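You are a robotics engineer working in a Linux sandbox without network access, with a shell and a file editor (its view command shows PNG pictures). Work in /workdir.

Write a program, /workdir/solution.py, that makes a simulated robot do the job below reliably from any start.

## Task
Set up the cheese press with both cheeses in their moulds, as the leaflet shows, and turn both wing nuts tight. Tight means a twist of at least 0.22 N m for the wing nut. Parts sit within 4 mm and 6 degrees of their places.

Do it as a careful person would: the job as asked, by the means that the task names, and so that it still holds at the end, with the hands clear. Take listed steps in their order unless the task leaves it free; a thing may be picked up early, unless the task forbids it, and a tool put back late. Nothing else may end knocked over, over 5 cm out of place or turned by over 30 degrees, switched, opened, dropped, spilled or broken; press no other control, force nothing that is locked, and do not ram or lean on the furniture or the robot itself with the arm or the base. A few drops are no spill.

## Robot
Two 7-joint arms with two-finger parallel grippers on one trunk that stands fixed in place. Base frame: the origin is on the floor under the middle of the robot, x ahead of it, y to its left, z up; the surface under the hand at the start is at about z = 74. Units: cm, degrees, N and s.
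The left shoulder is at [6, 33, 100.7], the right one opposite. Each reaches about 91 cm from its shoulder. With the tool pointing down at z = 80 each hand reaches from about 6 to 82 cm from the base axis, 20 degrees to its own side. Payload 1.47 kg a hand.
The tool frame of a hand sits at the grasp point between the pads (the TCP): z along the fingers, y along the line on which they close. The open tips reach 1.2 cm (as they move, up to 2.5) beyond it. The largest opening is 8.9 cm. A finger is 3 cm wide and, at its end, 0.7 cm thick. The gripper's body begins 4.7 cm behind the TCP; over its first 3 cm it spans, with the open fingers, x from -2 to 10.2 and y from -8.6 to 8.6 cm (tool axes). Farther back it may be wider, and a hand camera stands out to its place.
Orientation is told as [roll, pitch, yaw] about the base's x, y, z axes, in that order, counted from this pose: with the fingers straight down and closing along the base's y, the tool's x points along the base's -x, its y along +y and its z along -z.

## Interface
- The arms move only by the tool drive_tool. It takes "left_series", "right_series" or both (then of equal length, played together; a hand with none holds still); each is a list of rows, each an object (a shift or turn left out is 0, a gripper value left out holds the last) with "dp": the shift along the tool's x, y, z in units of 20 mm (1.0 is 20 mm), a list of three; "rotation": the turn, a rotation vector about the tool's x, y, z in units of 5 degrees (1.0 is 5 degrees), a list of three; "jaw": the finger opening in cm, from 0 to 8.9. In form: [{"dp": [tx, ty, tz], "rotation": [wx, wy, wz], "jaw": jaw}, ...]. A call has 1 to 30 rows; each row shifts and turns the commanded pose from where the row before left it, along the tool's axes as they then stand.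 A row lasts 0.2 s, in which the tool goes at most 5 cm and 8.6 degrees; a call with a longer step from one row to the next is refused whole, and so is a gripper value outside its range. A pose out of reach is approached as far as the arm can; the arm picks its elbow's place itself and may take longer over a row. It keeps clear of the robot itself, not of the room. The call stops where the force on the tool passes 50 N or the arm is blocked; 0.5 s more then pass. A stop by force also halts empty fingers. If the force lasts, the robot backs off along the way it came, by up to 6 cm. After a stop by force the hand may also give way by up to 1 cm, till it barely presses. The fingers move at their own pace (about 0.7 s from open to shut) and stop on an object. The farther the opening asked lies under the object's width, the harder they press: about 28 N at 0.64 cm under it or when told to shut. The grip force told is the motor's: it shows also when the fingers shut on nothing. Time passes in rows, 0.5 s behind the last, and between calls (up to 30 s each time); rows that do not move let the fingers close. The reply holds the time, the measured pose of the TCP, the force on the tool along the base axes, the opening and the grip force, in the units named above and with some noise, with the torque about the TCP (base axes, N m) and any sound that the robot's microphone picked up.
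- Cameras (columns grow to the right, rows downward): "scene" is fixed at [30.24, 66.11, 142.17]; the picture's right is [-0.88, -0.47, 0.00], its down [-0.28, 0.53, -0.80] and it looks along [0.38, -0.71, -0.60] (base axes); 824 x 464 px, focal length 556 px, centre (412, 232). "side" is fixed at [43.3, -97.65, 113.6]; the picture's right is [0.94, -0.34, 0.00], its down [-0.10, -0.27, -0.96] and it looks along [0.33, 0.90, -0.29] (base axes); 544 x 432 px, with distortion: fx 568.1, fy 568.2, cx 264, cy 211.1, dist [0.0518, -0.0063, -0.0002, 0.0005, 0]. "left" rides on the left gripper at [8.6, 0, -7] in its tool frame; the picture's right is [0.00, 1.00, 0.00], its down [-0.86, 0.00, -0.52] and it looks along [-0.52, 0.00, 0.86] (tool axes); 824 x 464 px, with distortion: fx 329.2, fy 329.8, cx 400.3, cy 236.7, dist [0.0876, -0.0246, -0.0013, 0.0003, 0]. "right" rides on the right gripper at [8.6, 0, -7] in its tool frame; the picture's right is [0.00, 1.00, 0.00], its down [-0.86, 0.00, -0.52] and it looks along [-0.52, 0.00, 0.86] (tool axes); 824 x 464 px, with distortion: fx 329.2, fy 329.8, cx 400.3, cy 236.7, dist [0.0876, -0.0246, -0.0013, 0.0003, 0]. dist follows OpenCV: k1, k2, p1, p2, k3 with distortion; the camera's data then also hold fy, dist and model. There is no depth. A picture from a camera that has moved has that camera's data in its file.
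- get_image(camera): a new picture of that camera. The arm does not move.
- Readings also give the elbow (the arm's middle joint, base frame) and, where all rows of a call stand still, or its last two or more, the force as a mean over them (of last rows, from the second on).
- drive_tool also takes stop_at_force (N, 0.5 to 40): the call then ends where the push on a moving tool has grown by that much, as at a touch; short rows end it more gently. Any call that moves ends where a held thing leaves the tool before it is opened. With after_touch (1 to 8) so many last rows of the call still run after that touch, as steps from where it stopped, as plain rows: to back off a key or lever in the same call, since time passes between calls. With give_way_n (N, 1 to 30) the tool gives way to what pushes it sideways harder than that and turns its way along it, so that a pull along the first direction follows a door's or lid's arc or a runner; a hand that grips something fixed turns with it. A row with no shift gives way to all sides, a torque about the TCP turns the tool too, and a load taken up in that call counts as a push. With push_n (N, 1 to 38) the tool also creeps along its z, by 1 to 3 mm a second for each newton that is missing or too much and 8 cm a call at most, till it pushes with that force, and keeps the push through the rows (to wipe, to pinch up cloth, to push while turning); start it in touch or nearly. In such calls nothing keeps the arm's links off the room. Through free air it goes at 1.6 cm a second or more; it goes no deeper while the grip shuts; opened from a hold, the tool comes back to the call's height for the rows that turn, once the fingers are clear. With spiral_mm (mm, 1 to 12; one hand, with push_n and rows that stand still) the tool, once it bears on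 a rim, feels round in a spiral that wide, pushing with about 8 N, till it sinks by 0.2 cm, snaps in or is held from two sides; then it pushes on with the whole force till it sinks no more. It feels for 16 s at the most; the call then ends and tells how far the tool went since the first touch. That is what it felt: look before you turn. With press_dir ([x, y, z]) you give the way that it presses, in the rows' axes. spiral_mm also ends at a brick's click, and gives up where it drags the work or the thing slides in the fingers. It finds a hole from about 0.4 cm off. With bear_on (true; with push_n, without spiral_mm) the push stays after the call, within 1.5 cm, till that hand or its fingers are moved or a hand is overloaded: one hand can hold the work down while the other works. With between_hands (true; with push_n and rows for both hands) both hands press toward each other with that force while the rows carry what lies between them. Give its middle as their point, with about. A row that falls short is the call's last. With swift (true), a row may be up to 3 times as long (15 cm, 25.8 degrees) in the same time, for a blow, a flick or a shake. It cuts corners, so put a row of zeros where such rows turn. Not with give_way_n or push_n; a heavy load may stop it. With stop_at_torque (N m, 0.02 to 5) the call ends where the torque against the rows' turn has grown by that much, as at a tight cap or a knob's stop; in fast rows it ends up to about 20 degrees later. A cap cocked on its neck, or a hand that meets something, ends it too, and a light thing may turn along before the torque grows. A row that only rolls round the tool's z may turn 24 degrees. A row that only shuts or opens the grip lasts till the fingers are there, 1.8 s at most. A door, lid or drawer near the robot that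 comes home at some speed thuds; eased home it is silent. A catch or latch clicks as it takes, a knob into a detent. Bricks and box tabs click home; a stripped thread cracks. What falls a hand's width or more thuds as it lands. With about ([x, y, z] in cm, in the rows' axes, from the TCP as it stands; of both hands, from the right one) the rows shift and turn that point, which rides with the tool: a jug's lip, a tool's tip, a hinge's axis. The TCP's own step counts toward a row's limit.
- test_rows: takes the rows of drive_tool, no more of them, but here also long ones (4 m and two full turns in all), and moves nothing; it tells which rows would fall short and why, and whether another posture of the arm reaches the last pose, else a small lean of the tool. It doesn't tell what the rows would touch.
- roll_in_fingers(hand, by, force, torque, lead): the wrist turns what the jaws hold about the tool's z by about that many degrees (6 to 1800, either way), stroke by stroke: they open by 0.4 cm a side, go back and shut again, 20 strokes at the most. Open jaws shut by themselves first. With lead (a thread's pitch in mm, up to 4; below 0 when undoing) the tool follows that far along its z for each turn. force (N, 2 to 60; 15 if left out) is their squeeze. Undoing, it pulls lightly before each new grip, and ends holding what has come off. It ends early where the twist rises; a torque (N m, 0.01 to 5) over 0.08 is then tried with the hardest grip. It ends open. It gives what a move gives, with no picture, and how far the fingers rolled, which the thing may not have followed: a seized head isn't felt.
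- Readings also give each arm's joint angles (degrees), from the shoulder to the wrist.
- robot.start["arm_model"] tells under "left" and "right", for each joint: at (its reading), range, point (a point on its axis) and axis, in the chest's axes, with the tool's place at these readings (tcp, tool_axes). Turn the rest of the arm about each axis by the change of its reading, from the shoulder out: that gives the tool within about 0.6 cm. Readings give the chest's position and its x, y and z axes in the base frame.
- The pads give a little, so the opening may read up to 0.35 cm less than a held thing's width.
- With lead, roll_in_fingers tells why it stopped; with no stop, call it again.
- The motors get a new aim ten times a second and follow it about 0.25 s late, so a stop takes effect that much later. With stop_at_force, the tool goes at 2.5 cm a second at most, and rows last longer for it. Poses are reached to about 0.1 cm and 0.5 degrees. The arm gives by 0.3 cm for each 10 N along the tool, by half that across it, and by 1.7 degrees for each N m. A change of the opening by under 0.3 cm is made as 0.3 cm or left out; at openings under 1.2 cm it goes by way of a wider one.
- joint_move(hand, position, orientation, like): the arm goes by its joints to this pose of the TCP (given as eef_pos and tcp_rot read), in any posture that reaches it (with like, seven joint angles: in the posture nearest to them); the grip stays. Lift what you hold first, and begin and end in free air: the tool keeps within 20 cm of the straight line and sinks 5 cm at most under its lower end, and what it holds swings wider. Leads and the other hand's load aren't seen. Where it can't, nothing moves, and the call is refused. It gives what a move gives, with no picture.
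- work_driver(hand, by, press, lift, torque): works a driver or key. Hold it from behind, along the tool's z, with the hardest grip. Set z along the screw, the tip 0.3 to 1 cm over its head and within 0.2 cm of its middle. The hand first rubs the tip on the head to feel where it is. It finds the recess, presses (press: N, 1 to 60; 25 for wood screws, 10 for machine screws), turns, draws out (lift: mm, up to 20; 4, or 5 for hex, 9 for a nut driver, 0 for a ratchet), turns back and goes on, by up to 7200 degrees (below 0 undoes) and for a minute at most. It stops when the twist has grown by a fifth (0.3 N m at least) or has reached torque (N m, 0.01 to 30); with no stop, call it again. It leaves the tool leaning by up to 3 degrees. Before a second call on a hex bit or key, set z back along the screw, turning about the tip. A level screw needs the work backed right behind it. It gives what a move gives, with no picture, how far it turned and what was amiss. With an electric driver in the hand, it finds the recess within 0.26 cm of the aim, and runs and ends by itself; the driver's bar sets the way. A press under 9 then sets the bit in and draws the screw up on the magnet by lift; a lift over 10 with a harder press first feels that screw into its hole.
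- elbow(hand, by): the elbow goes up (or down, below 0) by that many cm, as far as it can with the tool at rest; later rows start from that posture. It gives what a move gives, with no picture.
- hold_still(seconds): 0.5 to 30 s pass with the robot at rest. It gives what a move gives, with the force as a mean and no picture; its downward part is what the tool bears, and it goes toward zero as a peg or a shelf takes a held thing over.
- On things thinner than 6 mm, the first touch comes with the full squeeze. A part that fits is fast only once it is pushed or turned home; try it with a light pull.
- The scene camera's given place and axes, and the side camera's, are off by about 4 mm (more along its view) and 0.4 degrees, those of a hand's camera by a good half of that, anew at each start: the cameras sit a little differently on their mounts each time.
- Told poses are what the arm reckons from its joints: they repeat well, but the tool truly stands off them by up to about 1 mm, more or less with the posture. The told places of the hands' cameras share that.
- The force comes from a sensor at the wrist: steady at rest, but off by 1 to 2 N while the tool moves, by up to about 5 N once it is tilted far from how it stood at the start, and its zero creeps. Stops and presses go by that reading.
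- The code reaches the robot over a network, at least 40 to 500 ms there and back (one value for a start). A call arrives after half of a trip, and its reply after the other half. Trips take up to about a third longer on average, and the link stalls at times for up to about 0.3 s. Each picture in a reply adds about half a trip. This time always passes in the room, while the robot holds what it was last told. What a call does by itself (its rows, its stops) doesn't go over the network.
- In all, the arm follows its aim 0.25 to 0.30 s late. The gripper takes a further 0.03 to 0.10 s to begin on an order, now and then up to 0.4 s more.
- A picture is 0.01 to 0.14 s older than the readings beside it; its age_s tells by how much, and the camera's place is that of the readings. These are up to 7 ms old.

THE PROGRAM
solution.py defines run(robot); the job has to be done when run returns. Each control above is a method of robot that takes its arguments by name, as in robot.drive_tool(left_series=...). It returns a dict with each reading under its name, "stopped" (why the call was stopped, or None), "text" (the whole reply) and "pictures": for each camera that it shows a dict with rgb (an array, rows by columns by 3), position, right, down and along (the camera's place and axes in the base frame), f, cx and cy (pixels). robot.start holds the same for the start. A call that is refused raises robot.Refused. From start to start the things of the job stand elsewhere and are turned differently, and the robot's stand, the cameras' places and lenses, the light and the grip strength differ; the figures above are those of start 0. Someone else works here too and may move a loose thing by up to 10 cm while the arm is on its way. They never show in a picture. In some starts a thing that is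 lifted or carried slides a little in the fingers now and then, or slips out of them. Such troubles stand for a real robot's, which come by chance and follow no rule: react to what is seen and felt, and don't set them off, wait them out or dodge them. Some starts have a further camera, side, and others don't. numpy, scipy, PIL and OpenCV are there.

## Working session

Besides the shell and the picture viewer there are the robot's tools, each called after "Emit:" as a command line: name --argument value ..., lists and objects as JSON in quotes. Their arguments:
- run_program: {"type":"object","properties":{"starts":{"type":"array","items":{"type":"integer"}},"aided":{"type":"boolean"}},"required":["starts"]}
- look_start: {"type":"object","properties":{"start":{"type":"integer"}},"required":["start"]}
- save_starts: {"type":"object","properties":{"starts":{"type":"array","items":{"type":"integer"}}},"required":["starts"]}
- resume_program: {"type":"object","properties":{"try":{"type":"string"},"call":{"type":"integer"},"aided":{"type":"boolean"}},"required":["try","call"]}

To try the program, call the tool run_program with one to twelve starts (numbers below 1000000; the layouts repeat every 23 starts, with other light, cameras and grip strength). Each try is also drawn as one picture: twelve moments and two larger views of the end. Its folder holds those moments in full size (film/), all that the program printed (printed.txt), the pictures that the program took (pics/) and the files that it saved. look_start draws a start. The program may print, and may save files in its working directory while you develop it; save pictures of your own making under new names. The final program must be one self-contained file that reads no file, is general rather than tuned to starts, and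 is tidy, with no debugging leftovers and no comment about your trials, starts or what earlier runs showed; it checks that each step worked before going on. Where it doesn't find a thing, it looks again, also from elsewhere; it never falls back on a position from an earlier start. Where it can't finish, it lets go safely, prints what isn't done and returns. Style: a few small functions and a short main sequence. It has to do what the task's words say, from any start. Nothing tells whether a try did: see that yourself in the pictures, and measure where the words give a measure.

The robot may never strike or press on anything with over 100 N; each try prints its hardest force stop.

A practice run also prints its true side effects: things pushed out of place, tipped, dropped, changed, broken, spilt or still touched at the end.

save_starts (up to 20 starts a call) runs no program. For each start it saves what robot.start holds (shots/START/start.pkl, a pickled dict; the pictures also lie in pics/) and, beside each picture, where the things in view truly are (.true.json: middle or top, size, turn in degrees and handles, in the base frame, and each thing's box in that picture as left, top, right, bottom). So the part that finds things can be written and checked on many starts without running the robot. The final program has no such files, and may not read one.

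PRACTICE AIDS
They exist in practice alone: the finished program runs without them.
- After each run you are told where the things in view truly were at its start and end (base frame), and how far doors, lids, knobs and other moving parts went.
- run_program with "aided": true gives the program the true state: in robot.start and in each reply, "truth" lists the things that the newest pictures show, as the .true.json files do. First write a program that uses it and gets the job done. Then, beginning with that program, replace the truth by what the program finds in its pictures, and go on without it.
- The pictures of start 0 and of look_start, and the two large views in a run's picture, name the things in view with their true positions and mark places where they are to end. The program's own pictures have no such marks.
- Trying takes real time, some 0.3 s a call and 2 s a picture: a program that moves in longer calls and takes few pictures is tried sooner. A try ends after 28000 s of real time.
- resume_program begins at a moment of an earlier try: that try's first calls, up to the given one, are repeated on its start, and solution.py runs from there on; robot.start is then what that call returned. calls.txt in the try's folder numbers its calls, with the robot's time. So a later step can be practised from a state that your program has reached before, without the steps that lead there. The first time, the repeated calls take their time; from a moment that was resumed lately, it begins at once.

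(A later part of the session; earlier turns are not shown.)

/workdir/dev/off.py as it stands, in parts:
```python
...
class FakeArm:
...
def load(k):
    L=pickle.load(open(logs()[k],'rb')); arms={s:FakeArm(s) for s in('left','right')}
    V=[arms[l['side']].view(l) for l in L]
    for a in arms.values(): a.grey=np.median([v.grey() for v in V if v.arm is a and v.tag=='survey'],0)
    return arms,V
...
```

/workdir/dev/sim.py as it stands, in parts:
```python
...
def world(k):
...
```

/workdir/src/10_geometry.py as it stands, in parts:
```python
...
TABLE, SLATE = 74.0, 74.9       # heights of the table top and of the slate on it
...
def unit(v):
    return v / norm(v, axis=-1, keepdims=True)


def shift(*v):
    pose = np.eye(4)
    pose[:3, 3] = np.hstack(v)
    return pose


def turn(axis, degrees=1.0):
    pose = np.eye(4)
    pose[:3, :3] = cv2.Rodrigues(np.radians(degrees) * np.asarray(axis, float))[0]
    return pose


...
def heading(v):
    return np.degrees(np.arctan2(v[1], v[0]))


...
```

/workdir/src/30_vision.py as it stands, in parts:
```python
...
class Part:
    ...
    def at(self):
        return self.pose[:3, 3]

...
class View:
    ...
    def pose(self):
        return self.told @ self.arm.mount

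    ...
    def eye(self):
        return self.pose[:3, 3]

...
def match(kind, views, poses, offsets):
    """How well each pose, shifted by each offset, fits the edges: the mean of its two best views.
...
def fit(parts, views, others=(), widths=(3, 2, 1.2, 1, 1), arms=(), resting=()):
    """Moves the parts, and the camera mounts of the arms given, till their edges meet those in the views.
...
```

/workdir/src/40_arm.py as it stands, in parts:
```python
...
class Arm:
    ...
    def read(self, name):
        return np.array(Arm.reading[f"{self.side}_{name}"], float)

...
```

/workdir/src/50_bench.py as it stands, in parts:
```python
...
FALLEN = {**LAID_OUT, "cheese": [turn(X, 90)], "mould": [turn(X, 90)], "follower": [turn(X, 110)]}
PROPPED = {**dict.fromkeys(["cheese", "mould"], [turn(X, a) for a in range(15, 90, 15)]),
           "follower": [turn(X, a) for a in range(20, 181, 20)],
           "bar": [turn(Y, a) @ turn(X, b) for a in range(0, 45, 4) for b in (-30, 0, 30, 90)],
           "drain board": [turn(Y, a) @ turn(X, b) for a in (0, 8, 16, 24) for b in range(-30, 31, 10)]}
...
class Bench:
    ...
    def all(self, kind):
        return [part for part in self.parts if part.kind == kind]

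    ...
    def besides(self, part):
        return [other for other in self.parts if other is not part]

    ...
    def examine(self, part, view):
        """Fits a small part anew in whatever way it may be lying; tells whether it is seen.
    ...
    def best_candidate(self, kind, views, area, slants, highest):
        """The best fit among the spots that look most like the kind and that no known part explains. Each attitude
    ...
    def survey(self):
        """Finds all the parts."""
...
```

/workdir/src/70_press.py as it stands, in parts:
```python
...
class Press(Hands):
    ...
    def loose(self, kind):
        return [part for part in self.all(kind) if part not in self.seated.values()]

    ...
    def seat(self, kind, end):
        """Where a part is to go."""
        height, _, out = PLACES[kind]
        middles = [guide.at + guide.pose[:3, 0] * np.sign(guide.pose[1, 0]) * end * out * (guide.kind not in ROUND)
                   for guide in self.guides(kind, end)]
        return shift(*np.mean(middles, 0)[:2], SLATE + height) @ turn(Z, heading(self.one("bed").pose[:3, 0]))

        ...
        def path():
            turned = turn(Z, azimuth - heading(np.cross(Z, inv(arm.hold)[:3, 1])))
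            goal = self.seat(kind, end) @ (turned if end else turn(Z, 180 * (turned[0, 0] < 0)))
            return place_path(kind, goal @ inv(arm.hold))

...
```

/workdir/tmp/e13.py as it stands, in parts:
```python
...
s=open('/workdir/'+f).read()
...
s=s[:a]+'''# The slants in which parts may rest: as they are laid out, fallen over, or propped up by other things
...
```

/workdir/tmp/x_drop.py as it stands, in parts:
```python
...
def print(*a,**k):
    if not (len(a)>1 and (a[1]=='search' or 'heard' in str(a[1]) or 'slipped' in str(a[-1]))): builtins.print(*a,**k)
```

Emit:
run_program --starts '[1000,1001,1002,1003,1004,1005,1006,1007,1008,1009]'

```text
start 1000: the program ran to its end; ended at 1081 s after 464 calls; force stops 0; side effects: none; picture: runs/032_start1000/film.png
truly, at the start (base frame, cm): press bed middle [61.1, -3.6, 82.4], turned -84.0 degrees; drain board middle [44.3, -6.5, 76.8], turned 120.0 degrees; cheese mould middle [72.7, 16.0, 77.7], turned 136.0 degrees; small round cheese middle [59.0, 16.5, 76.7], turned -90.0 degrees; follower middle [69.5, -24.5, 77.3], turned -90.0 degrees; cheese mould middle [75.5, 26.5, 77.7], turned -49.0 degrees; small round cheese middle [61.0, 32.3, 76.7], turned -54.0 degrees; follower middle [61.6, -25.4, 77.3], turned -160.0 degrees; press bar middle [67.1, -37.6, 75.7], turned 165.0 degrees; wing nut middle [45.6, 9.2, 75.8], turned -119.0 degrees; wing nut middle [46.3, -22.8, 75.8], turned -104.0 degrees; cheese press parts board middle [60.5, -4.5, 74.4], turned -90.0 degrees
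truly, at the end (base frame, cm): press bed middle [61.1, -3.6, 82.4], turned -84.0 degrees; drain board middle [61.2, -3.6, 79.5], turned 96.0 degrees; cheese mould middle [61.7, -8.3, 81.4], turned 78.0 degrees; small round cheese middle [60.7, 1.2, 80.4], turned -39.0 degrees; follower middle [61.8, -8.4, 84.6], turned -101.0 degrees; cheese mould middle [60.7, 1.2, 81.4], turned 29.0 degrees; small round cheese middle [61.7, -8.3, 80.4], turned -72.0 degrees; follower middle [60.7, 1.2, 84.6], turned -135.0 degrees; press bar middle [61.2, -3.6, 87.8], turned -84.0 degrees; wing nut middle [59.8, 8.0, 89.8], turned -25.0 degrees; wing nut middle [62.4, -15.1, 89.8], turned -74.0 degrees; sponge middle [53.5, -70.5, 89.6]; coffee bean beaker middle [39.0, -80.0, 92.0], turned 90.0 degrees

start 1001: the program ran to its end; ended at 1478 s after 569 calls; force stops 0; side effects: none; picture: runs/032_start1001/film.png
truly, at the start (base frame, cm): press bed middle [64.0, -4.5, 82.4], turned -90.0 degrees; drain board middle [47.1, 5.7, 76.8], turned -174.0 degrees; cheese mould middle [68.4, 14.1, 77.7], turned 1.0 degrees; small round cheese middle [59.0, 16.5, 76.7], turned -90.0 degrees; follower middle [71.3, -25.5, 77.3], turned -70.0 degrees; cheese mould middle [67.5, 34.0, 77.7], turned 137.0 degrees; small round cheese middle [78.3, 26.6, 76.5], turned 168.0 degrees; follower middle [57.6, -22.8, 77.3], turned 71.0 degrees; press bar middle [60.5, -34.5, 75.7], turned 0.0 degrees; wing nut middle [42.5, 19.8, 74.9], turned 12.0 degrees; wing nut middle [40.7, -21.7, 74.9], turned -14.0 degrees; cheese press parts board middle [60.5, -4.5, 74.4], turned -90.0 degrees; sponge middle [53.5, -70.5, 89.6]
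truly, at the end (base frame, cm): press bed middle [64.0, -4.5, 82.4], turned -90.0 degrees; drain board middle [64.0, -4.5, 79.5], turned -90.0 degrees; cheese mould middle [64.1, 0.3, 81.4], turned 121.0 degrees; small round cheese middle [64.0, -9.3, 80.4], turned -44.0 degrees; follower middle [64.1, -9.3, 84.6], turned -70.0 degrees; cheese mould middle [64.1, -9.3, 81.4], turned 43.0 degrees; small round cheese middle [64.0, 0.4, 80.4], turned 166.0 degrees; follower middle [64.1, 0.3, 84.6], turned 70.0 degrees; press bar middle [64.1, -4.6, 87.8], turned 90.0 degrees; wing nut middle [64.0, 7.1, 89.8], turned 138.0 degrees; wing nut middle [64.0, -16.1, 89.8], turned 79.0 degrees; sponge middle [53.5, -70.5, 89.6]; coffee bean beaker middle [39.0, -80.0, 92.0], turned 90.0 degrees

start 1002: the program ran to its end; ended at 1088 s after 528 calls; force stops 0; side effects: none; picture: runs/032_start1002/film.png
truly, at the start (base frame, cm): press bed middle [69.0, 0.5, 82.4], turned -90.0 degrees; drain board middle [51.3, 6.5, 76.8], turned 89.0 degrees; cheese mould middle [74.5, 21.5, 77.7], turned -90.0 degrees; small round cheese middle [64.0, 21.5, 76.7], turned -90.0 degrees; follower middle [74.5, -19.5, 77.3], turned -90.0 degrees; cheese mould middle [72.7, 35.1, 77.7], turned -48.0 degrees; small round cheese middle [81.2, 37.1, 76.7], turned -2.0 degrees; follower middle [66.0, -18.1, 77.3], turned 175.0 degrees; press bar middle [74.1, -29.3, 75.7], turned -10.0 degrees; wing nut middle [46.3, 18.8, 74.9], turned -124.0 degrees; wing nut middle [53.4, -23.8, 75.8], turned 82.0 degrees
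truly, at the end (base frame, cm): press bed middle [69.0, 0.5, 82.4], turned -90.0 degrees; drain board middle [69.0, 0.6, 79.5], turned 90.0 degrees; cheese mould middle [69.0, 5.4, 81.4], turned -17.0 degrees; small round cheese middle [69.1, -4.2, 80.4], turned -106.0 degrees; follower middle [69.1, -4.1, 84.6], turned -104.0 degrees; cheese mould middle [69.1, -4.2, 81.4], turned -123.0 degrees; small round cheese middle [69.1, 5.5, 80.4], turned -11.0 degrees; follower middle [69.0, 5.4, 84.6], turned -170.0 degrees; press bar middle [68.9, 0.5, 87.8], turned 90.0 degrees; wing nut middle [44.5, 12.9, 74.9], turned 82.0 degrees; wing nut middle [69.0, -11.1, 90.5], turned -14.0 degrees; sponge middle [58.5, -65.5, 89.6]; coffee bean beaker middle [44.0, -75.0, 92.0], turned 90.0 degrees
Stopped because the wing nut is not where it was. Not done: the left wing nut, tightening the wing nuts.

start 1003: the program ran to its end; ended at 1056 s after 516 calls; force stops 0; side effects: none; picture: runs/032_start1003/film.png
truly, at the start (base frame, cm): press bed middle [67.1, -3.4, 82.4], turned -103.0 degrees; drain board middle [43.8, -13.2, 76.8], turned 166.0 degrees; cheese mould middle [69.5, 16.5, 77.7], turned -90.0 degrees; small round cheese middle [59.0, 16.5, 76.7], turned -90.0 degrees; follower middle [69.5, -24.5, 77.3], turned -90.0 degrees; cheese mould middle [77.0, 30.2, 77.7], turned -142.0 degrees; small round cheese middle [61.4, 28.6, 76.7], turned -177.0 degrees; follower middle [58.3, -22.5, 77.3], turned 94.0 degrees; press bar middle [59.3, -42.6, 75.7], turned 103.0 degrees; wing nut middle [51.9, 2.8, 75.8], turned 148.0 degrees; wing nut middle [48.5, -2.8, 75.8], turned -179.0 degrees; cheese press parts board middle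 [60.5, -4.5, 74.4], turned -90.0 degrees
truly, at the end (base frame, cm): press bed middle [67.1, -3.4, 82.4], turned -103.0 degrees; drain board middle [67.1, -3.3, 79.5], turned 77.0 degrees; cheese mould middle [66.1, -8.1, 81.4], turned -166.0 degrees; small round cheese middle [68.2, 1.4, 80.4], turned -58.0 degrees; follower middle [66.2, -8.1, 84.6], turned -118.0 degrees; cheese mould middle [68.1, 1.3, 81.4], turned -92.0 degrees; small round cheese middle [66.2, -8.0, 80.4], turned -159.0 degrees; follower middle [68.1, 1.3, 84.6], turned 91.0 degrees; press bar middle [67.1, -3.4, 87.8], turned -103.0 degrees; wing nut middle [69.7, 7.9, 89.8], turned 139.0 degrees; wing nut middle [64.5, -14.7, 89.8], turned -70.0 degrees; sponge middle [53.5, -70.5, 89.6]; coffee bean beaker middle [39.0, -80.0, 92.0], turned 90.0 degrees

start 1004: the program ran to its end; ended at 1330 s after 666 calls; force stops 0; side effects: none; picture: runs/032_start1004/film.png
truly, at the start (base frame, cm): press bed middle [69.0, -9.5, 82.4], turned -90.0 degrees; drain board middle [53.5, -13.2, 76.8], turned 97.0 degrees; cheese mould middle [74.5, 11.5, 77.7], turned -90.0 degrees; small round cheese middle [64.0, 11.5, 76.7], turned -90.0 degrees; follower middle [73.8, -28.3, 77.3], turned -50.0 degrees; cheese mould middle [81.8, 20.5, 77.7], turned 94.0 degrees; small round cheese middle [65.5, 19.2, 76.7], turned 80.0 degrees; follower middle [65.0, -29.5, 77.3], turned -90.0 degrees; press bar middle [69.1, -38.3, 75.7], turned 0.0 degrees; wing nut middle [47.9, 10.3, 75.0], turned 82.0 degrees; wing nut middle [44.8, -20.7, 74.9], turned -9.0 degrees; cheese press parts board middle [65.5, -9.5, 74.4], turned -90.0 degrees
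truly, at the end (base frame, cm): press bed middle [69.0, -9.5, 82.4], turned -90.0 degrees; drain board middle [69.0, -9.6, 79.5], turned 90.0 degrees; cheese mould middle [69.0, -14.3, 81.4], turned -149.0 degrees; small round cheese middle [69.1, -4.8, 80.4], turned -45.0 degrees; follower middle [69.0, -14.3, 84.6], turned -84.0 degrees; cheese mould middle [69.1, -4.8, 81.4], turned 125.0 degrees; small round cheese middle [69.0, -14.3, 80.4], turned 56.0 degrees; follower middle [69.2, -4.7, 84.6], turned -60.0 degrees; press bar middle [69.0, -9.6, 87.8], turned 90.0 degrees; wing nut middle [47.9, 10.3, 75.0], turned 82.0 degrees; wing nut middle [59.8, -31.5, 75.7], turned 177.0 degrees; sponge middle [58.5, -75.5, 89.6]
Stopped because the wing nut is not where it was. Not done: the right wing nut, the left wing nut, tightening the wing nuts.

start 1005: the program ran to its end; ended at 1360 s after 580 calls; force stops 0; side effects: none; picture: runs/032_start1005/film.png
truly, at the start (base frame, cm): press bed middle [69.0, -4.5, 82.4], turned -90.0 degrees; drain board middle [52.9, 1.4, 76.8], turned -64.0 degrees; cheese mould middle [72.5, 17.1, 77.7], turned 85.0 degrees; small round cheese middle [64.0, 16.5, 76.7], turned -90.0 degrees; follower middle [76.1, -24.7, 77.3], turned 3.0 degrees; cheese mould middle [64.4, 30.2, 77.7], turned 26.0 degrees; small round cheese middle [76.7, 33.6, 76.7], turned -80.0 degrees; follower middle [63.4, -23.5, 77.3], turned 43.0 degrees; press bar middle [71.6, -37.8, 75.7], turned 12.0 degrees; wing nut middle [50.9, 19.5, 75.8], turned 114.0 degrees; wing nut middle [45.3, -22.5, 74.9], turned 159.0 degrees; coffee bean beaker middle [44.0, -80.0, 92.0], turned 90.0 degrees; sponge middle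 [58.5, -70.5, 89.6]
truly, at the end (base frame, cm): press bed middle [69.0, -4.5, 82.4], turned -90.0 degrees; drain board middle [69.0, -4.5, 79.5], turned -90.0 degrees; cheese mould middle [69.1, 0.3, 81.4], turned 148.0 degrees; small round cheese middle [69.2, -9.4, 80.4], turned -61.0 degrees; follower middle [69.2, -9.3, 84.6], turned 4.0 degrees; cheese mould middle [69.1, -9.3, 81.4], turned -18.0 degrees; small round cheese middle [69.2, 0.3, 80.4], turned -80.0 degrees; follower middle [69.2, 0.3, 84.6], turned 76.0 degrees; press bar middle [69.1, -4.5, 87.8], turned 90.0 degrees; wing nut middle [69.0, 7.1, 89.8], turned 134.0 degrees; wing nut middle [69.0, -16.1, 89.8], turned 93.0 degrees

start 1006: the program ran to its end; ended at 1197 s after 552 calls; force stops 0; side effects: none; picture: runs/032_start1006/film.png
truly, at the start (base frame, cm): press bed middle [66.2, 0.8, 82.4], turned 104.0 degrees; drain board middle [46.1, -0.7, 76.8], turned 92.0 degrees; cheese mould middle [69.1, 21.5, 77.7], turned -91.0 degrees; small round cheese middle [58.6, 21.7, 76.7], turned -91.0 degrees; follower middle [68.5, -19.5, 77.3], turned -91.0 degrees; cheese mould middle [78.3, 30.9, 77.5], turned -89.0 degrees; small round cheese middle [61.4, 35.9, 76.7], turned 127.0 degrees; follower middle [59.0, -19.3, 77.3], turned -91.0 degrees; press bar middle [66.5, -33.4, 75.7], turned -148.0 degrees; wing nut middle [41.2, 22.8, 74.9], turned 130.0 degrees; wing nut middle [41.4, -12.8, 74.9], turned -13.0 degrees; cheese press parts board middle [59.8, 0.7, 74.4], turned -91.0 degrees
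truly, at the end (base frame, cm): press bed middle [66.2, 0.8, 82.4], turned 104.0 degrees; drain board middle [66.1, 0.8, 79.5], turned 104.0 degrees; cheese mould middle [67.3, -3.8, 81.4], turned -121.0 degrees; small round cheese middle [67.3, -3.8, 80.4], turned -31.0 degrees; follower middle [67.4, -3.8, 84.6], turned -90.0 degrees; cheese mould middle [64.9, 5.5, 81.4], turned -13.0 degrees; small round cheese middle [64.9, 5.5, 80.4], turned 176.0 degrees; follower middle [64.9, 5.5, 84.6], turned -88.0 degrees; press bar middle [66.1, 0.8, 87.8], turned -76.0 degrees; wing nut middle [63.5, 12.0, 89.8], turned 73.0 degrees; wing nut middle [68.9, -10.5, 89.8], turned 177.0 degrees; sponge middle [53.5, -65.5, 89.6]; coffee bean beaker middle [39.0, -75.0, 92.0], turned 90.0 degrees

start 1007: the program ran to its end; ended at 1070 s after 481 calls; force stops 0; side effects: none; picture: runs/032_start1007/film.png
truly, at the start (base frame, cm): press bed middle [64.0, 5.5, 82.4], turned -90.0 degrees; drain board middle [45.7, 2.1, 76.8], turned -151.0 degrees; cheese mould middle [68.3, 23.9, 77.7], turned 95.0 degrees; small round cheese middle [59.0, 26.5, 76.7], turned -90.0 degrees; follower middle [68.2, -14.1, 77.3], turned 159.0 degrees; cheese mould middle [70.5, 42.9, 77.7], turned 45.0 degrees; small round cheese middle [68.1, 31.7, 76.7], turned 5.0 degrees; follower middle [59.8, -16.4, 77.3], turned -178.0 degrees; press bar middle [59.1, -28.7, 75.7], turned 180.0 degrees; wing nut middle [52.7, 43.6, 75.8], turned -80.0 degrees; wing nut middle [46.0, -18.9, 75.8], turned -114.0 degrees; cheese press parts board middle [60.5, 5.5, 74.4], turned -90.0 degrees; sponge middle [53.5, -60.5, 89.6]
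truly, at the end (base frame, cm): press bed middle [64.0, 5.5, 82.4], turned -90.0 degrees; drain board middle [64.0, 5.5, 79.5], turned -90.0 degrees; cheese mould middle [64.1, 10.2, 81.4], turned -131.0 degrees; small round cheese middle [64.1, 0.6, 80.4], turned -46.0 degrees; follower middle [64.1, 0.8, 84.6], turned 142.0 degrees; cheese mould middle [64.1, 0.7, 81.4], turned -44.0 degrees; small round cheese middle [64.1, 10.3, 80.4], turned 49.0 degrees; follower middle [64.1, 10.3, 84.6], turned -163.0 degrees; press bar middle [64.1, 5.6, 87.8], turned -90.0 degrees; wing nut middle [64.0, 17.1, 89.8], turned 175.0 degrees; wing nut middle [64.0, -6.1, 89.8], turned -50.0 degrees; sponge middle [53.5, -60.5, 89.6]; coffee bean beaker middle [39.0, -70.0, 92.0], turned 90.0 degrees

start 1008: the program ran to its end; ended at 1135 s after 481 calls; force stops 0; side effects: none; picture: runs/032_start1008/film.png
truly, at the start (base frame, cm): press bed middle [67.9, 5.3, 82.4], turned -91.0 degrees; drain board middle [54.4, 5.4, 76.8], turned -91.0 degrees; cheese mould middle [76.7, 24.0, 77.7], turned 109.0 degrees; small round cheese middle [63.1, 26.3, 76.7], turned -91.0 degrees; follower middle [73.1, -14.8, 77.3], turned -91.0 degrees; cheese mould middle [72.0, 44.2, 77.7], turned 39.0 degrees; small round cheese middle [71.1, 34.5, 76.7], turned -146.0 degrees; follower middle [63.6, -14.7, 77.3], turned -91.0 degrees; press bar middle [64.7, -27.8, 75.7], turned 0.0 degrees; wing nut middle [55.2, 35.3, 75.8], turned -177.0 degrees; wing nut middle [45.6, -5.6, 74.9], turned -57.0 degrees; cheese press parts board middle [64.4, 5.3, 74.4], turned -91.0 degrees
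truly, at the end (base frame, cm): press bed middle [67.9, 5.3, 82.4], turned -91.0 degrees; drain board middle [67.9, 5.2, 79.5], turned -91.0 degrees; cheese mould middle [68.0, 10.0, 81.4], turned 167.0 degrees; small round cheese middle [67.9, 0.5, 80.4], turned -61.0 degrees; follower middle [67.9, 0.5, 84.6], turned -107.0 degrees; cheese mould middle [67.9, 0.4, 81.4], turned -54.0 degrees; small round cheese middle [68.0, 10.0, 80.4], turned -163.0 degrees; follower middle [68.0, 10.1, 84.6], turned -76.0 degrees; press bar middle [67.9, 5.2, 87.8], turned 89.0 degrees; wing nut middle [68.0, 16.9, 89.8], turned 145.0 degrees; wing nut middle [67.7, -6.3, 89.8], turned -93.0 degrees; coffee bean beaker middle [44.0, -70.0, 92.0], turned 90.0 degrees; sponge middle [58.5, -60.5, 89.6]

start 1009: the program ran to its end; ended at 1015 s after 510 calls; force stops 0; side effects: none; picture: runs/032_start1009/film.png
truly, at the start (base frame, cm): press bed middle [64.2, 11.4, 82.4], turned -92.0 degrees; drain board middle [50.5, 10.5, 76.8], turned -90.0 degrees; cheese mould middle [73.6, 30.7, 77.7], turned -1.0 degrees; small round cheese middle [59.0, 31.5, 76.7], turned -90.0 degrees; follower middle [69.4, -7.2, 77.3], turned -15.0 degrees; cheese mould middle [74.6, 41.9, 77.7], turned -25.0 degrees; small round cheese middle [58.0, 43.5, 76.7], turned 11.0 degrees; follower middle [60.0, -9.5, 77.3], turned -90.0 degrees; press bar middle [63.6, -27.3, 75.7], turned 13.0 degrees; wing nut middle [53.9, -3.0, 75.8], turned 105.0 degrees; wing nut middle [45.1, -10.5, 75.8], turned 5.0 degrees; cheese press parts board middle [60.5, 10.5, 74.4], turned -90.0 degrees
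truly, at the end (base frame, cm): press bed middle [64.2, 11.4, 82.4], turned -92.0 degrees; drain board middle [64.2, 11.4, 79.5], turned -92.0 degrees; cheese mould middle [64.1, 6.6, 81.4], turned -60.0 degrees; small round cheese middle [64.3, 16.0, 80.4], turned -58.0 degrees; follower middle [64.1, 6.6, 84.6], turned -44.0 degrees; cheese mould middle [64.4, 16.1, 81.4], turned 19.0 degrees; small round cheese middle [64.0, 6.5, 80.4], turned 26.0 degrees; follower middle [64.4, 16.1, 84.6], turned -63.0 degrees; press bar middle [64.3, 11.3, 87.8], turned 87.0 degrees; wing nut middle [64.7, 23.0, 89.8], turned 129.0 degrees; wing nut middle [63.7, -0.2, 89.8], turned 82.0 degrees; coffee bean beaker middle [39.0, -65.0, 92.0], turned 90.0 degrees; sponge middle [53.5, -55.5, 89.6]
```

```bash
cd /workdir; for r in 032_start1002 032_start1004; do ls runs/$r/pics/*.png | sed 's/.*\///' | sort -n | tr '\n' ' '; echo; done; head -3 runs/032_start1002/calls.txt | cut -c1-250; cat tmp/m.py
```

```text
000_left.png 000_right.png 000_scene.png 000_side.png 004_left.png 006_left.png 009_left.png 011_left.png 015_right.png 017_right.png 020_right.png 022_right.png 025_right.png 027_right.png 031_left.png 034_left.png 041_left.png 052_left.png 059_left.png 067_left.png 077_left.png 084_left.png 091_left.png 102_left.png 109_left.png 116_left.png 126_left.png 134_left.png 141_left.png 151_left.png 159_left.png 167_right.png 177_right.png 184_right.png 190_right.png 200_right.png 206_right.png 213_right.png 222_right.png 229_right.png 236_right.png 242_right.png 263_right.png 271_right.png 287_right.png 305_right.png 311_right.png 332_left.png 341_left.png 343_left.png 345_left.png 351_left.png 354_left.png 356_left.png 358_left.png 363_left.png 366_left.png 368_left.png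 371_left.png 376_left.png 379_left.png 381_left.png 383_left.png 388_left.png 392_left.png 394_left.png 396_left.png 401_left.png 404_left.png 406_left.png 408_left.png 414_left.png 417_left.png 419_left.png 421_left.png 426_left.png 429_left.png 431_left.png 433_left.png 439_left.png 442_left.png 444_left.png 446_left.png 451_left.png 454_left.png 456_left.png 458_left.png 464_left.png 467_left.png 469_left.png 471_left.png 476_left.png 479_left.png 481_left.png 483_left.png 489_left.png 492_left.png 494_left.png 496_left.png 501_left.png 504_left.png 506_left.png 508_left.png 514_left.png 517_left.png 519_left.png 521_left.png 526_left.png 529_left.png 531_left.png 533_left.png 539_left.png 542_left.png 544_left.png 546_left.png 551_left.png 554_left.png 556_left.png 558_left.png 564_left.png 567_left.png 569_left.png 571_left.png 576_left.png 
000_left.png 000_right.png 000_scene.png 000_side.png 004_left.png 006_left.png 009_left.png 011_left.png 015_right.png 017_right.png 020_right.png 022_right.png 025_right.png 027_right.png 031_left.png 034_left.png 043_right.png 054_right.png 061_right.png 070_left.png 073_left.png 076_left.png 078_left.png 084_left.png 093_left.png 095_left.png 097_left.png 103_left.png 114_left.png 120_left.png 127_left.png 137_left.png 144_left.png 151_left.png 161_left.png 169_left.png 176_left.png 186_left.png 193_left.png 201_right.png 211_right.png 217_right.png 224_right.png 231_right.png 233_right.png 236_right.png 241_right.png 251_right.png 257_right.png 264_right.png 272_right.png 280_right.png 287_left.png 304_left.png 312_right.png 332_right.png 338_right.png 358_right.png 367_right.png 369_right.png 371_right.png 376_right.png 383_right.png 386_right.png 388_right.png 390_right.png 395_right.png 402_right.png 405_right.png 407_right.png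 409_right.png 414_right.png 421_right.png 424_right.png 426_right.png 428_right.png 433_right.png 439_right.png 442_right.png 444_right.png 447_right.png 452_right.png 458_right.png 461_right.png 463_right.png 465_right.png 471_right.png 477_right.png 480_right.png 482_right.png 484_right.png 489_right.png 496_right.png 499_right.png 501_right.png 503_right.png 508_right.png 514_right.png 517_right.png 519_right.png 521_right.png 527_right.png 533_right.png 536_right.png 538_right.png 540_right.png 545_right.png 552_right.png 555_right.png 557_right.png 559_right.png 564_right.png 570_right.png 573_right.png 575_right.png 577_right.png 583_right.png 589_right.png 592_right.png 594_right.png 596_right.png 601_right.png 607_right.png 611_right.png 613_right.png 615_right.png 620_right.png 626_right.png 629_right.png 631_right.png 633_right.png 638_right.png 645_right.png 648_right.png 650_right.png 652_right.png 657_right.png 663_right.png 666_right.png 668_right.png 670_right.png 676_right.png 682_right.png 685_right.png 687_right.png 689_right.png 694_right.png 700_right.png 703_right.png 705_right.png 707_right.png 713_right.png 719_right.png 
1 3.2 s joint_move
2 6.8 s joint_move
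3 6.9 s get_image
#!/usr/bin/env python3
# m.py out cols scale [rot] files...
import sys,cv2,numpy as np
out=sys.argv[1]; cols=int(sys.argv[2]); sc=float(sys.argv[3]); fs=sys.argv[4:]
rot=False
if fs[0]=='rot': rot=True; fs=fs[1:]
ims=[]
for f in fs:
    crop=None
    if ':' in f:
        f,c=f.split(':'); crop=list(map(int,c.split(',')))
    im=cv2.imread(f)
    if crop: im=im[crop[1]:crop[3],crop[0]:crop[2]]
    if rot: im=im[::-1,::-1]
    im=cv2.resize(im,None,fx=sc,fy=sc,interpolation=cv2.INTER_CUBIC if sc>1 else cv2.INTER_AREA)
    cv2.putText(im,f.split('/')[-1][:-4],(4,16),0,0.5,(0,0,255),1); ims.append(im)
h=max(i.shape[0] for i in ims); w=max(i.shape[1] for i in ims)
ims=[cv2.copyMakeBorder(i,0,h-i.shape[0],0,w-i.shape[1],0) for i in ims]
while len(ims)%cols: ims.append(ims[0]*0)
cv2.imwrite(out,np.vstack([np.hstack(ims[k:k+cols]) for k in range(0,len(ims),cols)]))
```

```bash
cd /workdir; a=runs/032_start1002/pics; b=runs/032_start1004/pics; python3 tmp/m.py tmp/a.png 3 0.66 $a/332_left.png $a/343_left.png $a/351_left.png $a/356_left.png $a/363_left.png $a/376_left.png $b/332_right.png $b/338_right.png $b/358_right.png $b/369_right.png $b/376_right.png $b/383_right.png; sed -n 300,330p runs/032_start1002/calls.txt | tr '\n' ';'; cat $a/351_left.json
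```

```text
300 633.2 s joint_move;301 633.4 s get_image;302 636.3 s joint_move;303 636.4 s get_image;304 639.3 s joint_move;305 639.4 s get_image;306 646.5 s drive_tool;307 649.4 s joint_move;308 650.9 s drive_tool;309 653.7 s drive_tool;310 653.8 s get_image;311 656.0 s drive_tool;312 658.8 s joint_move;313 658.9 s get_image;314 661.8 s joint_move;315 661.9 s get_image;316 664.7 s joint_move;317 664.9 s get_image;318 670.6 s drive_tool;319 673.4 s joint_move;320 674.8 s drive_tool;321 677.7 s drive_tool;322 677.8 s get_image;323 679.9 s drive_tool;324 682.7 s joint_move;325 682.8 s get_image;326 685.7 s joint_move;327 685.8 s get_image;328 688.6 s joint_move;329 688.7 s get_image;330 695.5 s drive_tool;{"position": [65.44, 5.23, 98.21], "right": [-0.4201, -0.9074, -0.0042], "down": [-0.9042, 0.4182, 0.0876], "along": [-0.0777, 0.0405, -0.9961], "f": 329.2, "cx": 400.3, "cy": 236.7, "fy": 329.8, "dist": [0.0876, -0.0246, -0.0013, 0.0003, 0], "model": "radial", "age_s": 0.021}
```

View /workdir/tmp/a.png

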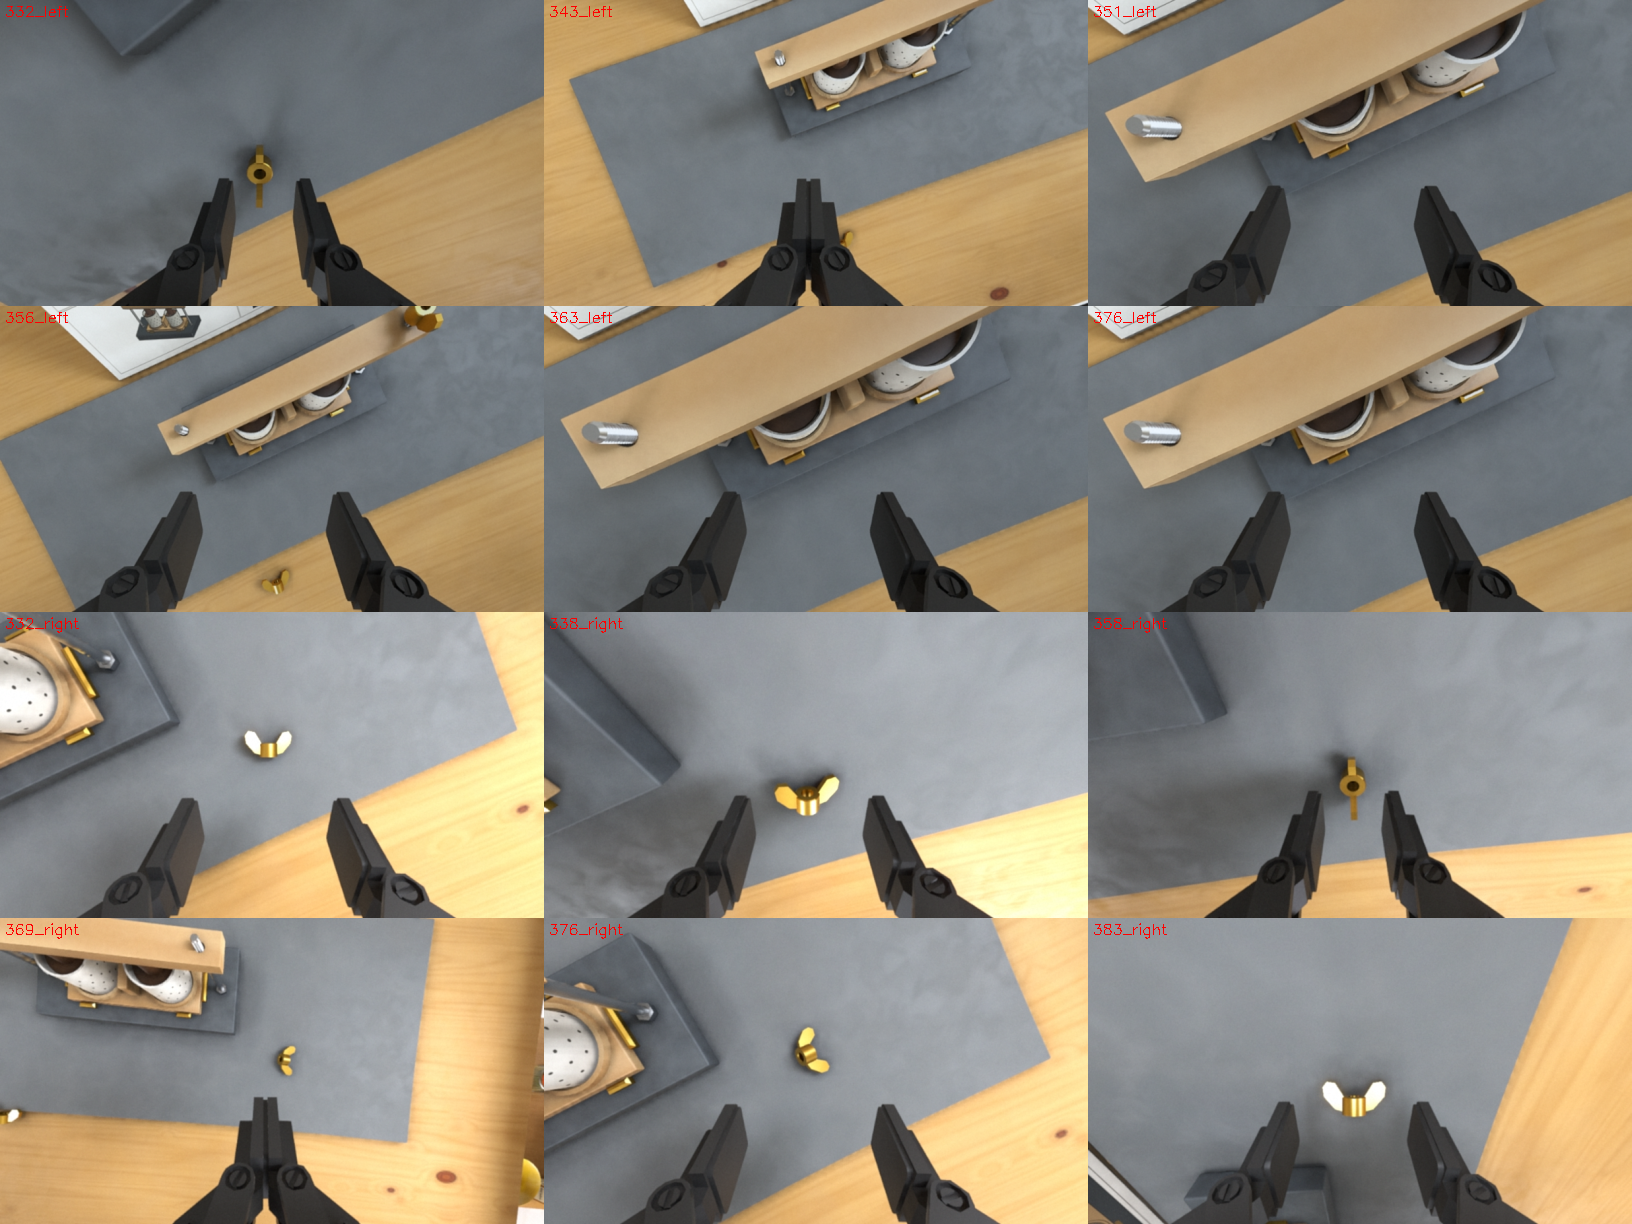

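```bash
cd /workdir; cat tmp/sv4.py; python3 - <<'E'
import cv2,numpy as np
for f,(x,y) in (('383_right',(403,272)),('332_right',(406,200))):
    im=cv2.imread(f'/workdir/runs/032_start1004/pics/{f}.png')[:,:,::-1]
    print(f,'slate',im[y-60,x]); print([tuple(map(int,im[y-8,u])) for u in range(x-55,x+1,5)]); print([tuple(map(int,im[y+12,u])) for u in range(x-20,x+21,5)])
E
```

```text
# offline survey on the pictures of dev runs
exec(open('/workdir/dev/sim.py').read())
from itertools import islice
for run in sys.argv[1:]:
    t=time.time(); V=list(islice(run_views(run),14)); S=V[:8]
    tr={(t['name'],tuple(t['centre'])):t for v in V for t in v.rec['truth']}; tr=list(tr.values())
    b=Bench.__new__(Bench); b.arms=[V[0].arm,V[7].arm]; it=iter([[v] for v in V[8:]])
    b.overview=lambda a:list(S); b.view_over=lambda *a:next(it,[])
    for a in b.arms: a.bearing=lambda p:0; a.mount=np.eye(4)
    b.search=lambda p:print('SEARCH',p.kind,p.support)
    b.survey(); E=[(p.kind,p.support,err(p,tr)) for p in b.parts[:-1]]; E=[e for e in E if e[2] is not None]
    w=max(E,key=lambda e:norm(e[2][:2])); z=max(E,key=lambda e:abs(e[2][2])); s=min((e for e in E if e[0]!='bed'),key=lambda e:e[1])
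    bar=b.one('bar'); f=b.best_candidate('bar',S,WHOLE_TABLE,LAID_OUT,0.5)
    print(run[4:],'xy %s %.2f, z %s %.2f, least %s %.2f'%(w[0],norm(w[2][:2]),z[0],z[2][2],*s[:2]),'bar %.2f yaw %.1f false bar %.2f (%.0f off)'%(bar.support,err(bar,tr)[3],f.support,norm(f.at-bar.at)),flush=True)
383_right slate [135 139 142]
[(121, 121, 120), (130, 125, 116), (255, 255, 254), (255, 254, 255), (255, 255, 255), (255, 255, 255), (254, 253, 253), (215, 208, 193), (89, 81, 70), (79, 76, 72), (73, 74, 73), (74, 74, 73)]
[(255, 255, 243), (145, 102, 35), (169, 121, 41), (195, 156, 62), (255, 255, 213), (205, 161, 60), (255, 255, 196), (194, 134, 41), (254, 252, 203)]
332_right slate [159 162 166]
[(147, 153, 157), (142, 147, 150), (125, 129, 128), (108, 105, 100), (183, 176, 156), (253, 253, 254), (255, 255, 255), (254, 254, 252), (255, 255, 250), (135, 134, 134), (126, 127, 130), (117, 120, 121)]
[(255, 255, 221), (255, 255, 213), (154, 111, 32), (190, 144, 54), (219, 178, 71), (255, 255, 168), (175, 132, 46), (255, 255, 179), (255, 255, 192)]
```

```bash
cd /workdir; cat >> dev/sim.py <<'E'
CAM=shift(8.6,0,-7); CAM[:3,:3]=np.transpose([[0,1,0],unit(np.array([-.86,0,-.52])),unit(np.array([-.52,0,.86]))])
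class Raw:
    """views of a run that kept no log: surveyed offline"""
    def __init__(s,run,fresh=False):
        s.d=f'/workdir/runs/{run}/pics/'; s.files={int(os.path.basename(f).split('_')[0]):f for f in glob.glob(s.d+'*.png') if not os.path.basename(f).startswith('000_')}
        s.arms={a:FakeArm(a) for a in('left','right')}; ns=sorted(s.files); s.ns=ns
        b=s.b=world(0); real=b.arms; b.seated={}; c=f'/workdir/tmp/raw_{run}.pkl'
        s.S=[s.view(n) for n in ns[:8]]
        if fresh or not os.path.exists(c):
            it=iter([[s.view(n)] for n in ns[8:12]]); b.arms=list(s.arms.values())
            b.overview=lambda a:list(s.S); b.view_over=lambda *a:next(it,[]); b.search=lambda p:print('SEARCH',p.kind,p.support)
            for a in b.arms: a.bearing=lambda p:0
            b.survey(); pickle.dump(([(p.kind,p.pose,p.support) for p in b.parts],[(a.mount,a.grey) for a in b.arms]),open(c,'wb')); del b.search; b.arms=real
        P,A=pickle.load(open(c,'rb')); b.parts=[Part(*p) for p in P]
        for a,(m,g) in zip(s.arms.values(),A): a.mount,a.grey=m,g
    def view(s,n,gap=8.9):
        f=s.files[n]; j=json.load(open(f[:-3]+'json')); T=shift(j['position']); T[:3,:3]=np.transpose([j[k] for k in('right','down','along')])
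        v=s.arms[f.split('_')[-1][:-4]].view(dict(pic=dict(j,rgb=cv2.imread(f)[:,:,::-1].copy()),tool=T@inv(CAM),gap=gap,tag='',truth=[])); v.n=n; return v
    def build(s,upto):
        b=s.b
        for kind,end in ORDER[:upto]:
            p=b.loose(kind)[0] if kind!='wing nut' else max(b.loose(kind),key=lambda q:q.at[1]*end)
            p.pose=b.seat(kind,end); b.seated[kind,end]=p
ORDER = [("drain board", 0), ("cheese", -1), ("cheese", 1), ("mould", -1), ("mould", 1), ("follower", 1), ("follower", -1), ("bar", 0), ("wing nut", -1), ("wing nut", 1)]
def sh(p): return '%s %s y%.0f t%.0f s%.2f'%(p.kind,p.middle,heading(p.pose[:3,0]),p.tilt,p.support)
E
cat > tmp/r1.py <<'E'
exec(open('/workdir/dev/sim.py').read())
R=Raw('032_start1004'); b=R.b; print([sh(p) for p in b.all('wing nut')]); R.build(8)
nut=min(b.all('wing nut'),key=lambda p:p.at[1]); nut.pose=shift(59.8,-31.5,75.7)@turn(Z,177)@turn(X,90)@shift(0,0,-1.2)
for n,g in ((376,7),(383,6.2),(395,7),(402,6.2),(332,7)):
    v=R.view(n,g); old=nut.pose; t=time.time(); r=b.examine(nut,v); print(n,r,sh(nut),'%.1fs'%(time.time()-t))
    q=Part(nut.kind,old); fit([q],[v],b.besides(nut)); print('   from believed',sh(q))
E
cat > tmp/r2.py <<'E'
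exec(open('/workdir/dev/sim.py').read())
R=Raw('032_start1002'); b=R.b; R.build(9); nut=b.loose('wing nut')[0]; b.parts.remove(nut)
for ns,g in (((341,343,345),0),((354,356,358),7)):
    V=[R.view(n,g) for n in ns]; v=V[1]; ray=v.pose[:3,:3]@[0,-.2,1]; below=v.eye+ray*(SLATE-v.eye[2])/ray[2]; print(below)
    for sl in (FALLEN,PROPPED): print(sh(b.best_candidate('wing nut',V,(below,(13,13)),sl,14)))
    print('wide',sh(b.best_candidate('wing nut',V,(below,(22,22)),FALLEN,14)))
E
export OMP_NUM_THREADS=1; python3 tmp/r1.py & python3 tmp/r2.py; wait
```

```text
['wing nut [47.52 10.36 75.15] y82 t90 s0.76', 'wing nut [ 44.84 -20.49  74.9 ] y-9 t90 s0.80']
376 True wing nut [ 59.89 -31.35  75.87] y177 t119 s0.74 0.5s
   from believed wing nut [ 59.82 -31.33  76.53] y177 t89 s0.39
383 False wing nut [ 59.89 -31.35  75.87] y177 t119 s0.74 0.4s
   from believed wing nut [ 59.88 -31.31  75.88] y177 t120 s0.87
395 True wing nut [ 59.87 -31.33  75.87] y177 t119 s0.74 0.5s
   from believed wing nut [ 59.87 -31.32  75.65] y177 t119 s0.74
402 False wing nut [ 59.87 -31.33  75.87] y177 t119 s0.74 0.4s
   from believed wing nut [ 59.84 -31.29  75.89] y177 t120 s0.88
332 False wing nut [ 59.87 -31.33  75.87] y177 t119 s0.74 0.3s
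   from believed wing nut [ 60.19 -31.47  75.88] y176 t118 s0.07
[65.69 10.42 74.9 ]
wing nut [63.92  7.43 78.58] y-87 t125 s0.27
wing nut [71.88  9.76 79.13] y99 t0 s0.54
wide wing nut [44.19 12.96 74.9 ] y82 t90 s0.83
[68.89  3.58 74.9 ]
wing nut [65.21  7.02 79.5 ] y-90 t90 s0.43
wing nut [65.9   7.49 78.5 ] y60 t4 s0.47
wide wing nut [ 72.45 -17.99  76.09] y61 t65 s0.50
```

```bash
cd /workdir; cat > tmp/st.py <<'E'
import glob,re,numpy as np,collections
C=collections.defaultdict(list); R=collections.defaultdict(list)
for f in sorted(glob.glob('/workdir/runs/02[4-9]*/log.txt')+glob.glob('/workdir/runs/03*/log.txt')):
    ctx=None
    for l in open(f):
        m=re.match(r'\s*(\d+)\s+\d+(\s+)(\S.*)',l)
        if not m: continue
        n,t=int(m[1]),m[3]
        w=t.split()[0]
        if w in('take','insert','check_seated','inspect','turn_down','search','recover','=='): ctx=w
        g=re.match(r'(candidate|refit) (\D*) \[(.*?)\] y\S+ t(\S+) s(\S+) (?:err \[(.*?)\])?',t)
        if not g or n<30: continue
        e=np.linalg.norm(np.array(g[6].split(),float)) if g[6] else 99
        if g[1]=='candidate': C[g[2],e<1].append(float(g[5]))
        elif e<1: R[ctx,g[2]].append((float(g[5]),f.split('/')[-2],n))
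for k in sorted(C): v=np.sort(C[k]); print(k,len(v),v[:8] if k[1] else v[-8:], 'median',np.median(v))
for k in sorted(R,key=str): v=sorted(R[k]); print(k,len(v),[x[0] for x in v[:5]],'median',v[len(v)//2][0],v[0][1:])
E
python3 tmp/st.py
```

```text
('bar', np.False_) 6 [0.17 0.19 0.51 0.52 0.85 0.85] median 0.515
('bar', np.True_) 8 [0.73 0.74 0.74 0.79 0.85 0.85 0.89 0.91] median 0.8200000000000001
('bed', np.True_) 5 [0.6  0.61 0.62 0.68 0.68] median 0.62
('cheese', np.False_) 7 [0.2  0.21 0.25 0.35 0.35 0.38 0.41] median 0.35
('cheese', np.True_) 27 [0.79 0.85 0.88 0.89 0.89 0.9  0.9  0.9 ] median 0.94
('drain board', np.False_) 126 [0.37 0.38 0.38 0.38 0.44 0.47 0.62 0.64] median 0.18
('drain board', np.True_) 14 [0.78 0.78 0.79 0.8  0.8  0.81 0.81 0.83] median 0.8200000000000001
('follower', np.False_) 49 [0.35 0.35 0.35 0.35 0.36 0.44 0.57 0.59] median 0.29
('follower', np.True_) 16 [0.42 0.44 0.45 0.48 0.48 0.68 0.68 0.74] median 0.755
('mould', np.False_) 94 [0.49 0.49 0.49 0.49 0.5  0.5  0.5  0.61] median 0.33
('mould', np.True_) 23 [0.29 0.29 0.3  0.35 0.51 0.58 0.61 0.66] median 0.75
('wing nut', np.False_) 23 [0.56 0.56 0.59 0.59 0.59 0.7  0.7  0.78] median 0.5
('wing nut', np.True_) 31 [0.42 0.49 0.49 0.54 0.55 0.61 0.62 0.7 ] median 0.8
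('check_seated', 'bar') 45 [0.61, 0.67, 0.69, 0.72, 0.72] median 0.75 ('027_start108', 262)
('check_seated', 'bed') 99 [0.41, 0.42, 0.44, 0.45, 0.46] median 0.59 ('024_start6', 311)
('check_seated', 'cheese') 109 [0.81, 0.84, 0.86, 0.86, 0.86] median 0.89 ('024_start21', 91)
('check_seated', 'drain board') 265 [0.7, 0.71, 0.73, 0.73, 0.74] median 0.82 ('031_start210', 135)
('check_seated', 'follower') 88 [0.56, 0.56, 0.56, 0.57, 0.58] median 0.71 ('027_start106', 185)
('check_seated', 'mould') 190 [0.61, 0.69, 0.71, 0.76, 0.78] median 0.88 ('024_start6', 154)
('insert', 'bar') 130 [0.61, 0.61, 0.62, 0.62, 0.62] median 0.8 ('027_start104', 245)
('insert', 'bed') 187 [0.35, 0.39, 0.4, 0.4, 0.4] median 0.64 ('024_start6', 352)
('insert', 'cheese') 228 [0.54, 0.55, 0.57, 0.66, 0.73] median 0.82 ('027_start104', 83)
('insert', 'drain board') 287 [0.58, 0.59, 0.6, 0.63, 0.65] median 0.78 ('027_start108', 173)
('insert', 'follower') 92 [0.6, 0.61, 0.66, 0.66, 0.67] median 0.74 ('030_start9', 282)
('insert', 'mould') 211 [0.61, 0.61, 0.62, 0.62, 0.63] median 0.78 ('028_start115', 173)
('insert', 'wing nut') 85 [0.84, 0.85, 0.85, 0.85, 0.86] median 0.89 ('028_start115', 330)
('inspect', 'cheese') 8 [0.78, 0.78, 0.85, 0.85, 0.85] median 0.85 ('030_start8', 110)
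('inspect', 'follower') 19 [0.59, 0.62, 0.81, 0.82, 0.82] median 0.84 ('030_start5', 665)
('inspect', 'mould') 25 [0.88, 0.88, 0.88, 0.88, 0.88] median 0.9 ('030_start0', 290)
('inspect', 'wing nut') 143 [0.74, 0.74, 0.75, 0.75, 0.75] median 0.84 ('024_start6', 394)
('recover', 'bar') 2 [0.81, 0.85] median 0.85 ('030_start0', 73)
('recover', 'bed') 4 [0.61, 0.61, 0.64, 0.67] median 0.64 ('026_start37', 124)
('recover', 'cheese') 2 [0.96, 0.96] median 0.96 ('030_start0', 73)
('recover', 'drain board') 1 [0.88] median 0.88 ('030_start0', 73)
('recover', 'follower') 4 [0.81, 0.84, 0.86, 0.86] median 0.86 ('030_start0', 73)
('recover', 'mould') 4 [0.71, 0.8, 0.88, 0.89] median 0.88 ('026_start37', 124)
('recover', 'wing nut') 4 [0.66, 0.68, 0.78, 0.8] median 0.78 ('030_start0', 73)
('search', 'bar') 5 [0.66, 0.86, 0.86, 0.88, 0.92] median 0.86 ('024_start6', 291)
('search', 'bed') 2 [0.62, 0.68] median 0.68 ('027_start108', 159)
('search', 'cheese') 2 [0.96, 0.96] median 0.96 ('031_start216', 67)
('search', 'drain board') 2 [0.75, 0.79] median 0.79 ('030_start1', 53)
('search', 'follower') 9 [0.42, 0.69, 0.76, 0.77, 0.79] median 0.79 ('030_start5', 697)
('search', 'mould') 11 [0.71, 0.73, 0.73, 0.86, 0.88] median 0.89 ('030_start1', 161)
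('search', 'wing nut') 7 [0.48, 0.51, 0.67, 0.67, 0.68] median 0.67 ('028_start116', 34)
('take', 'bar') 52 [0.76, 0.77, 0.78, 0.79, 0.79] median 0.81 ('024_start35', 199)
('take', 'cheese') 145 [0.69, 0.69, 0.81, 0.82, 0.84] median 0.89 ('024_start35', 90)
('take', 'drain board') 75 [0.81, 0.81, 0.82, 0.82, 0.82] median 0.86 ('027_start106', 33)
('take', 'follower') 116 [0.43, 0.54, 0.57, 0.64, 0.66] median 0.78 ('030_start5', 690)
('take', 'mould') 155 [0.7, 0.7, 0.71, 0.71, 0.72] median 0.89 ('030_start2', 320)
('take', 'wing nut') 203 [0.77, 0.82, 0.82, 0.83, 0.83] median 0.91 ('024_start6', 400)
('turn_down', 'wing nut') 163 [0.59, 0.81, 0.83, 0.83, 0.85] median 0.92 ('027_start100', 456)
```

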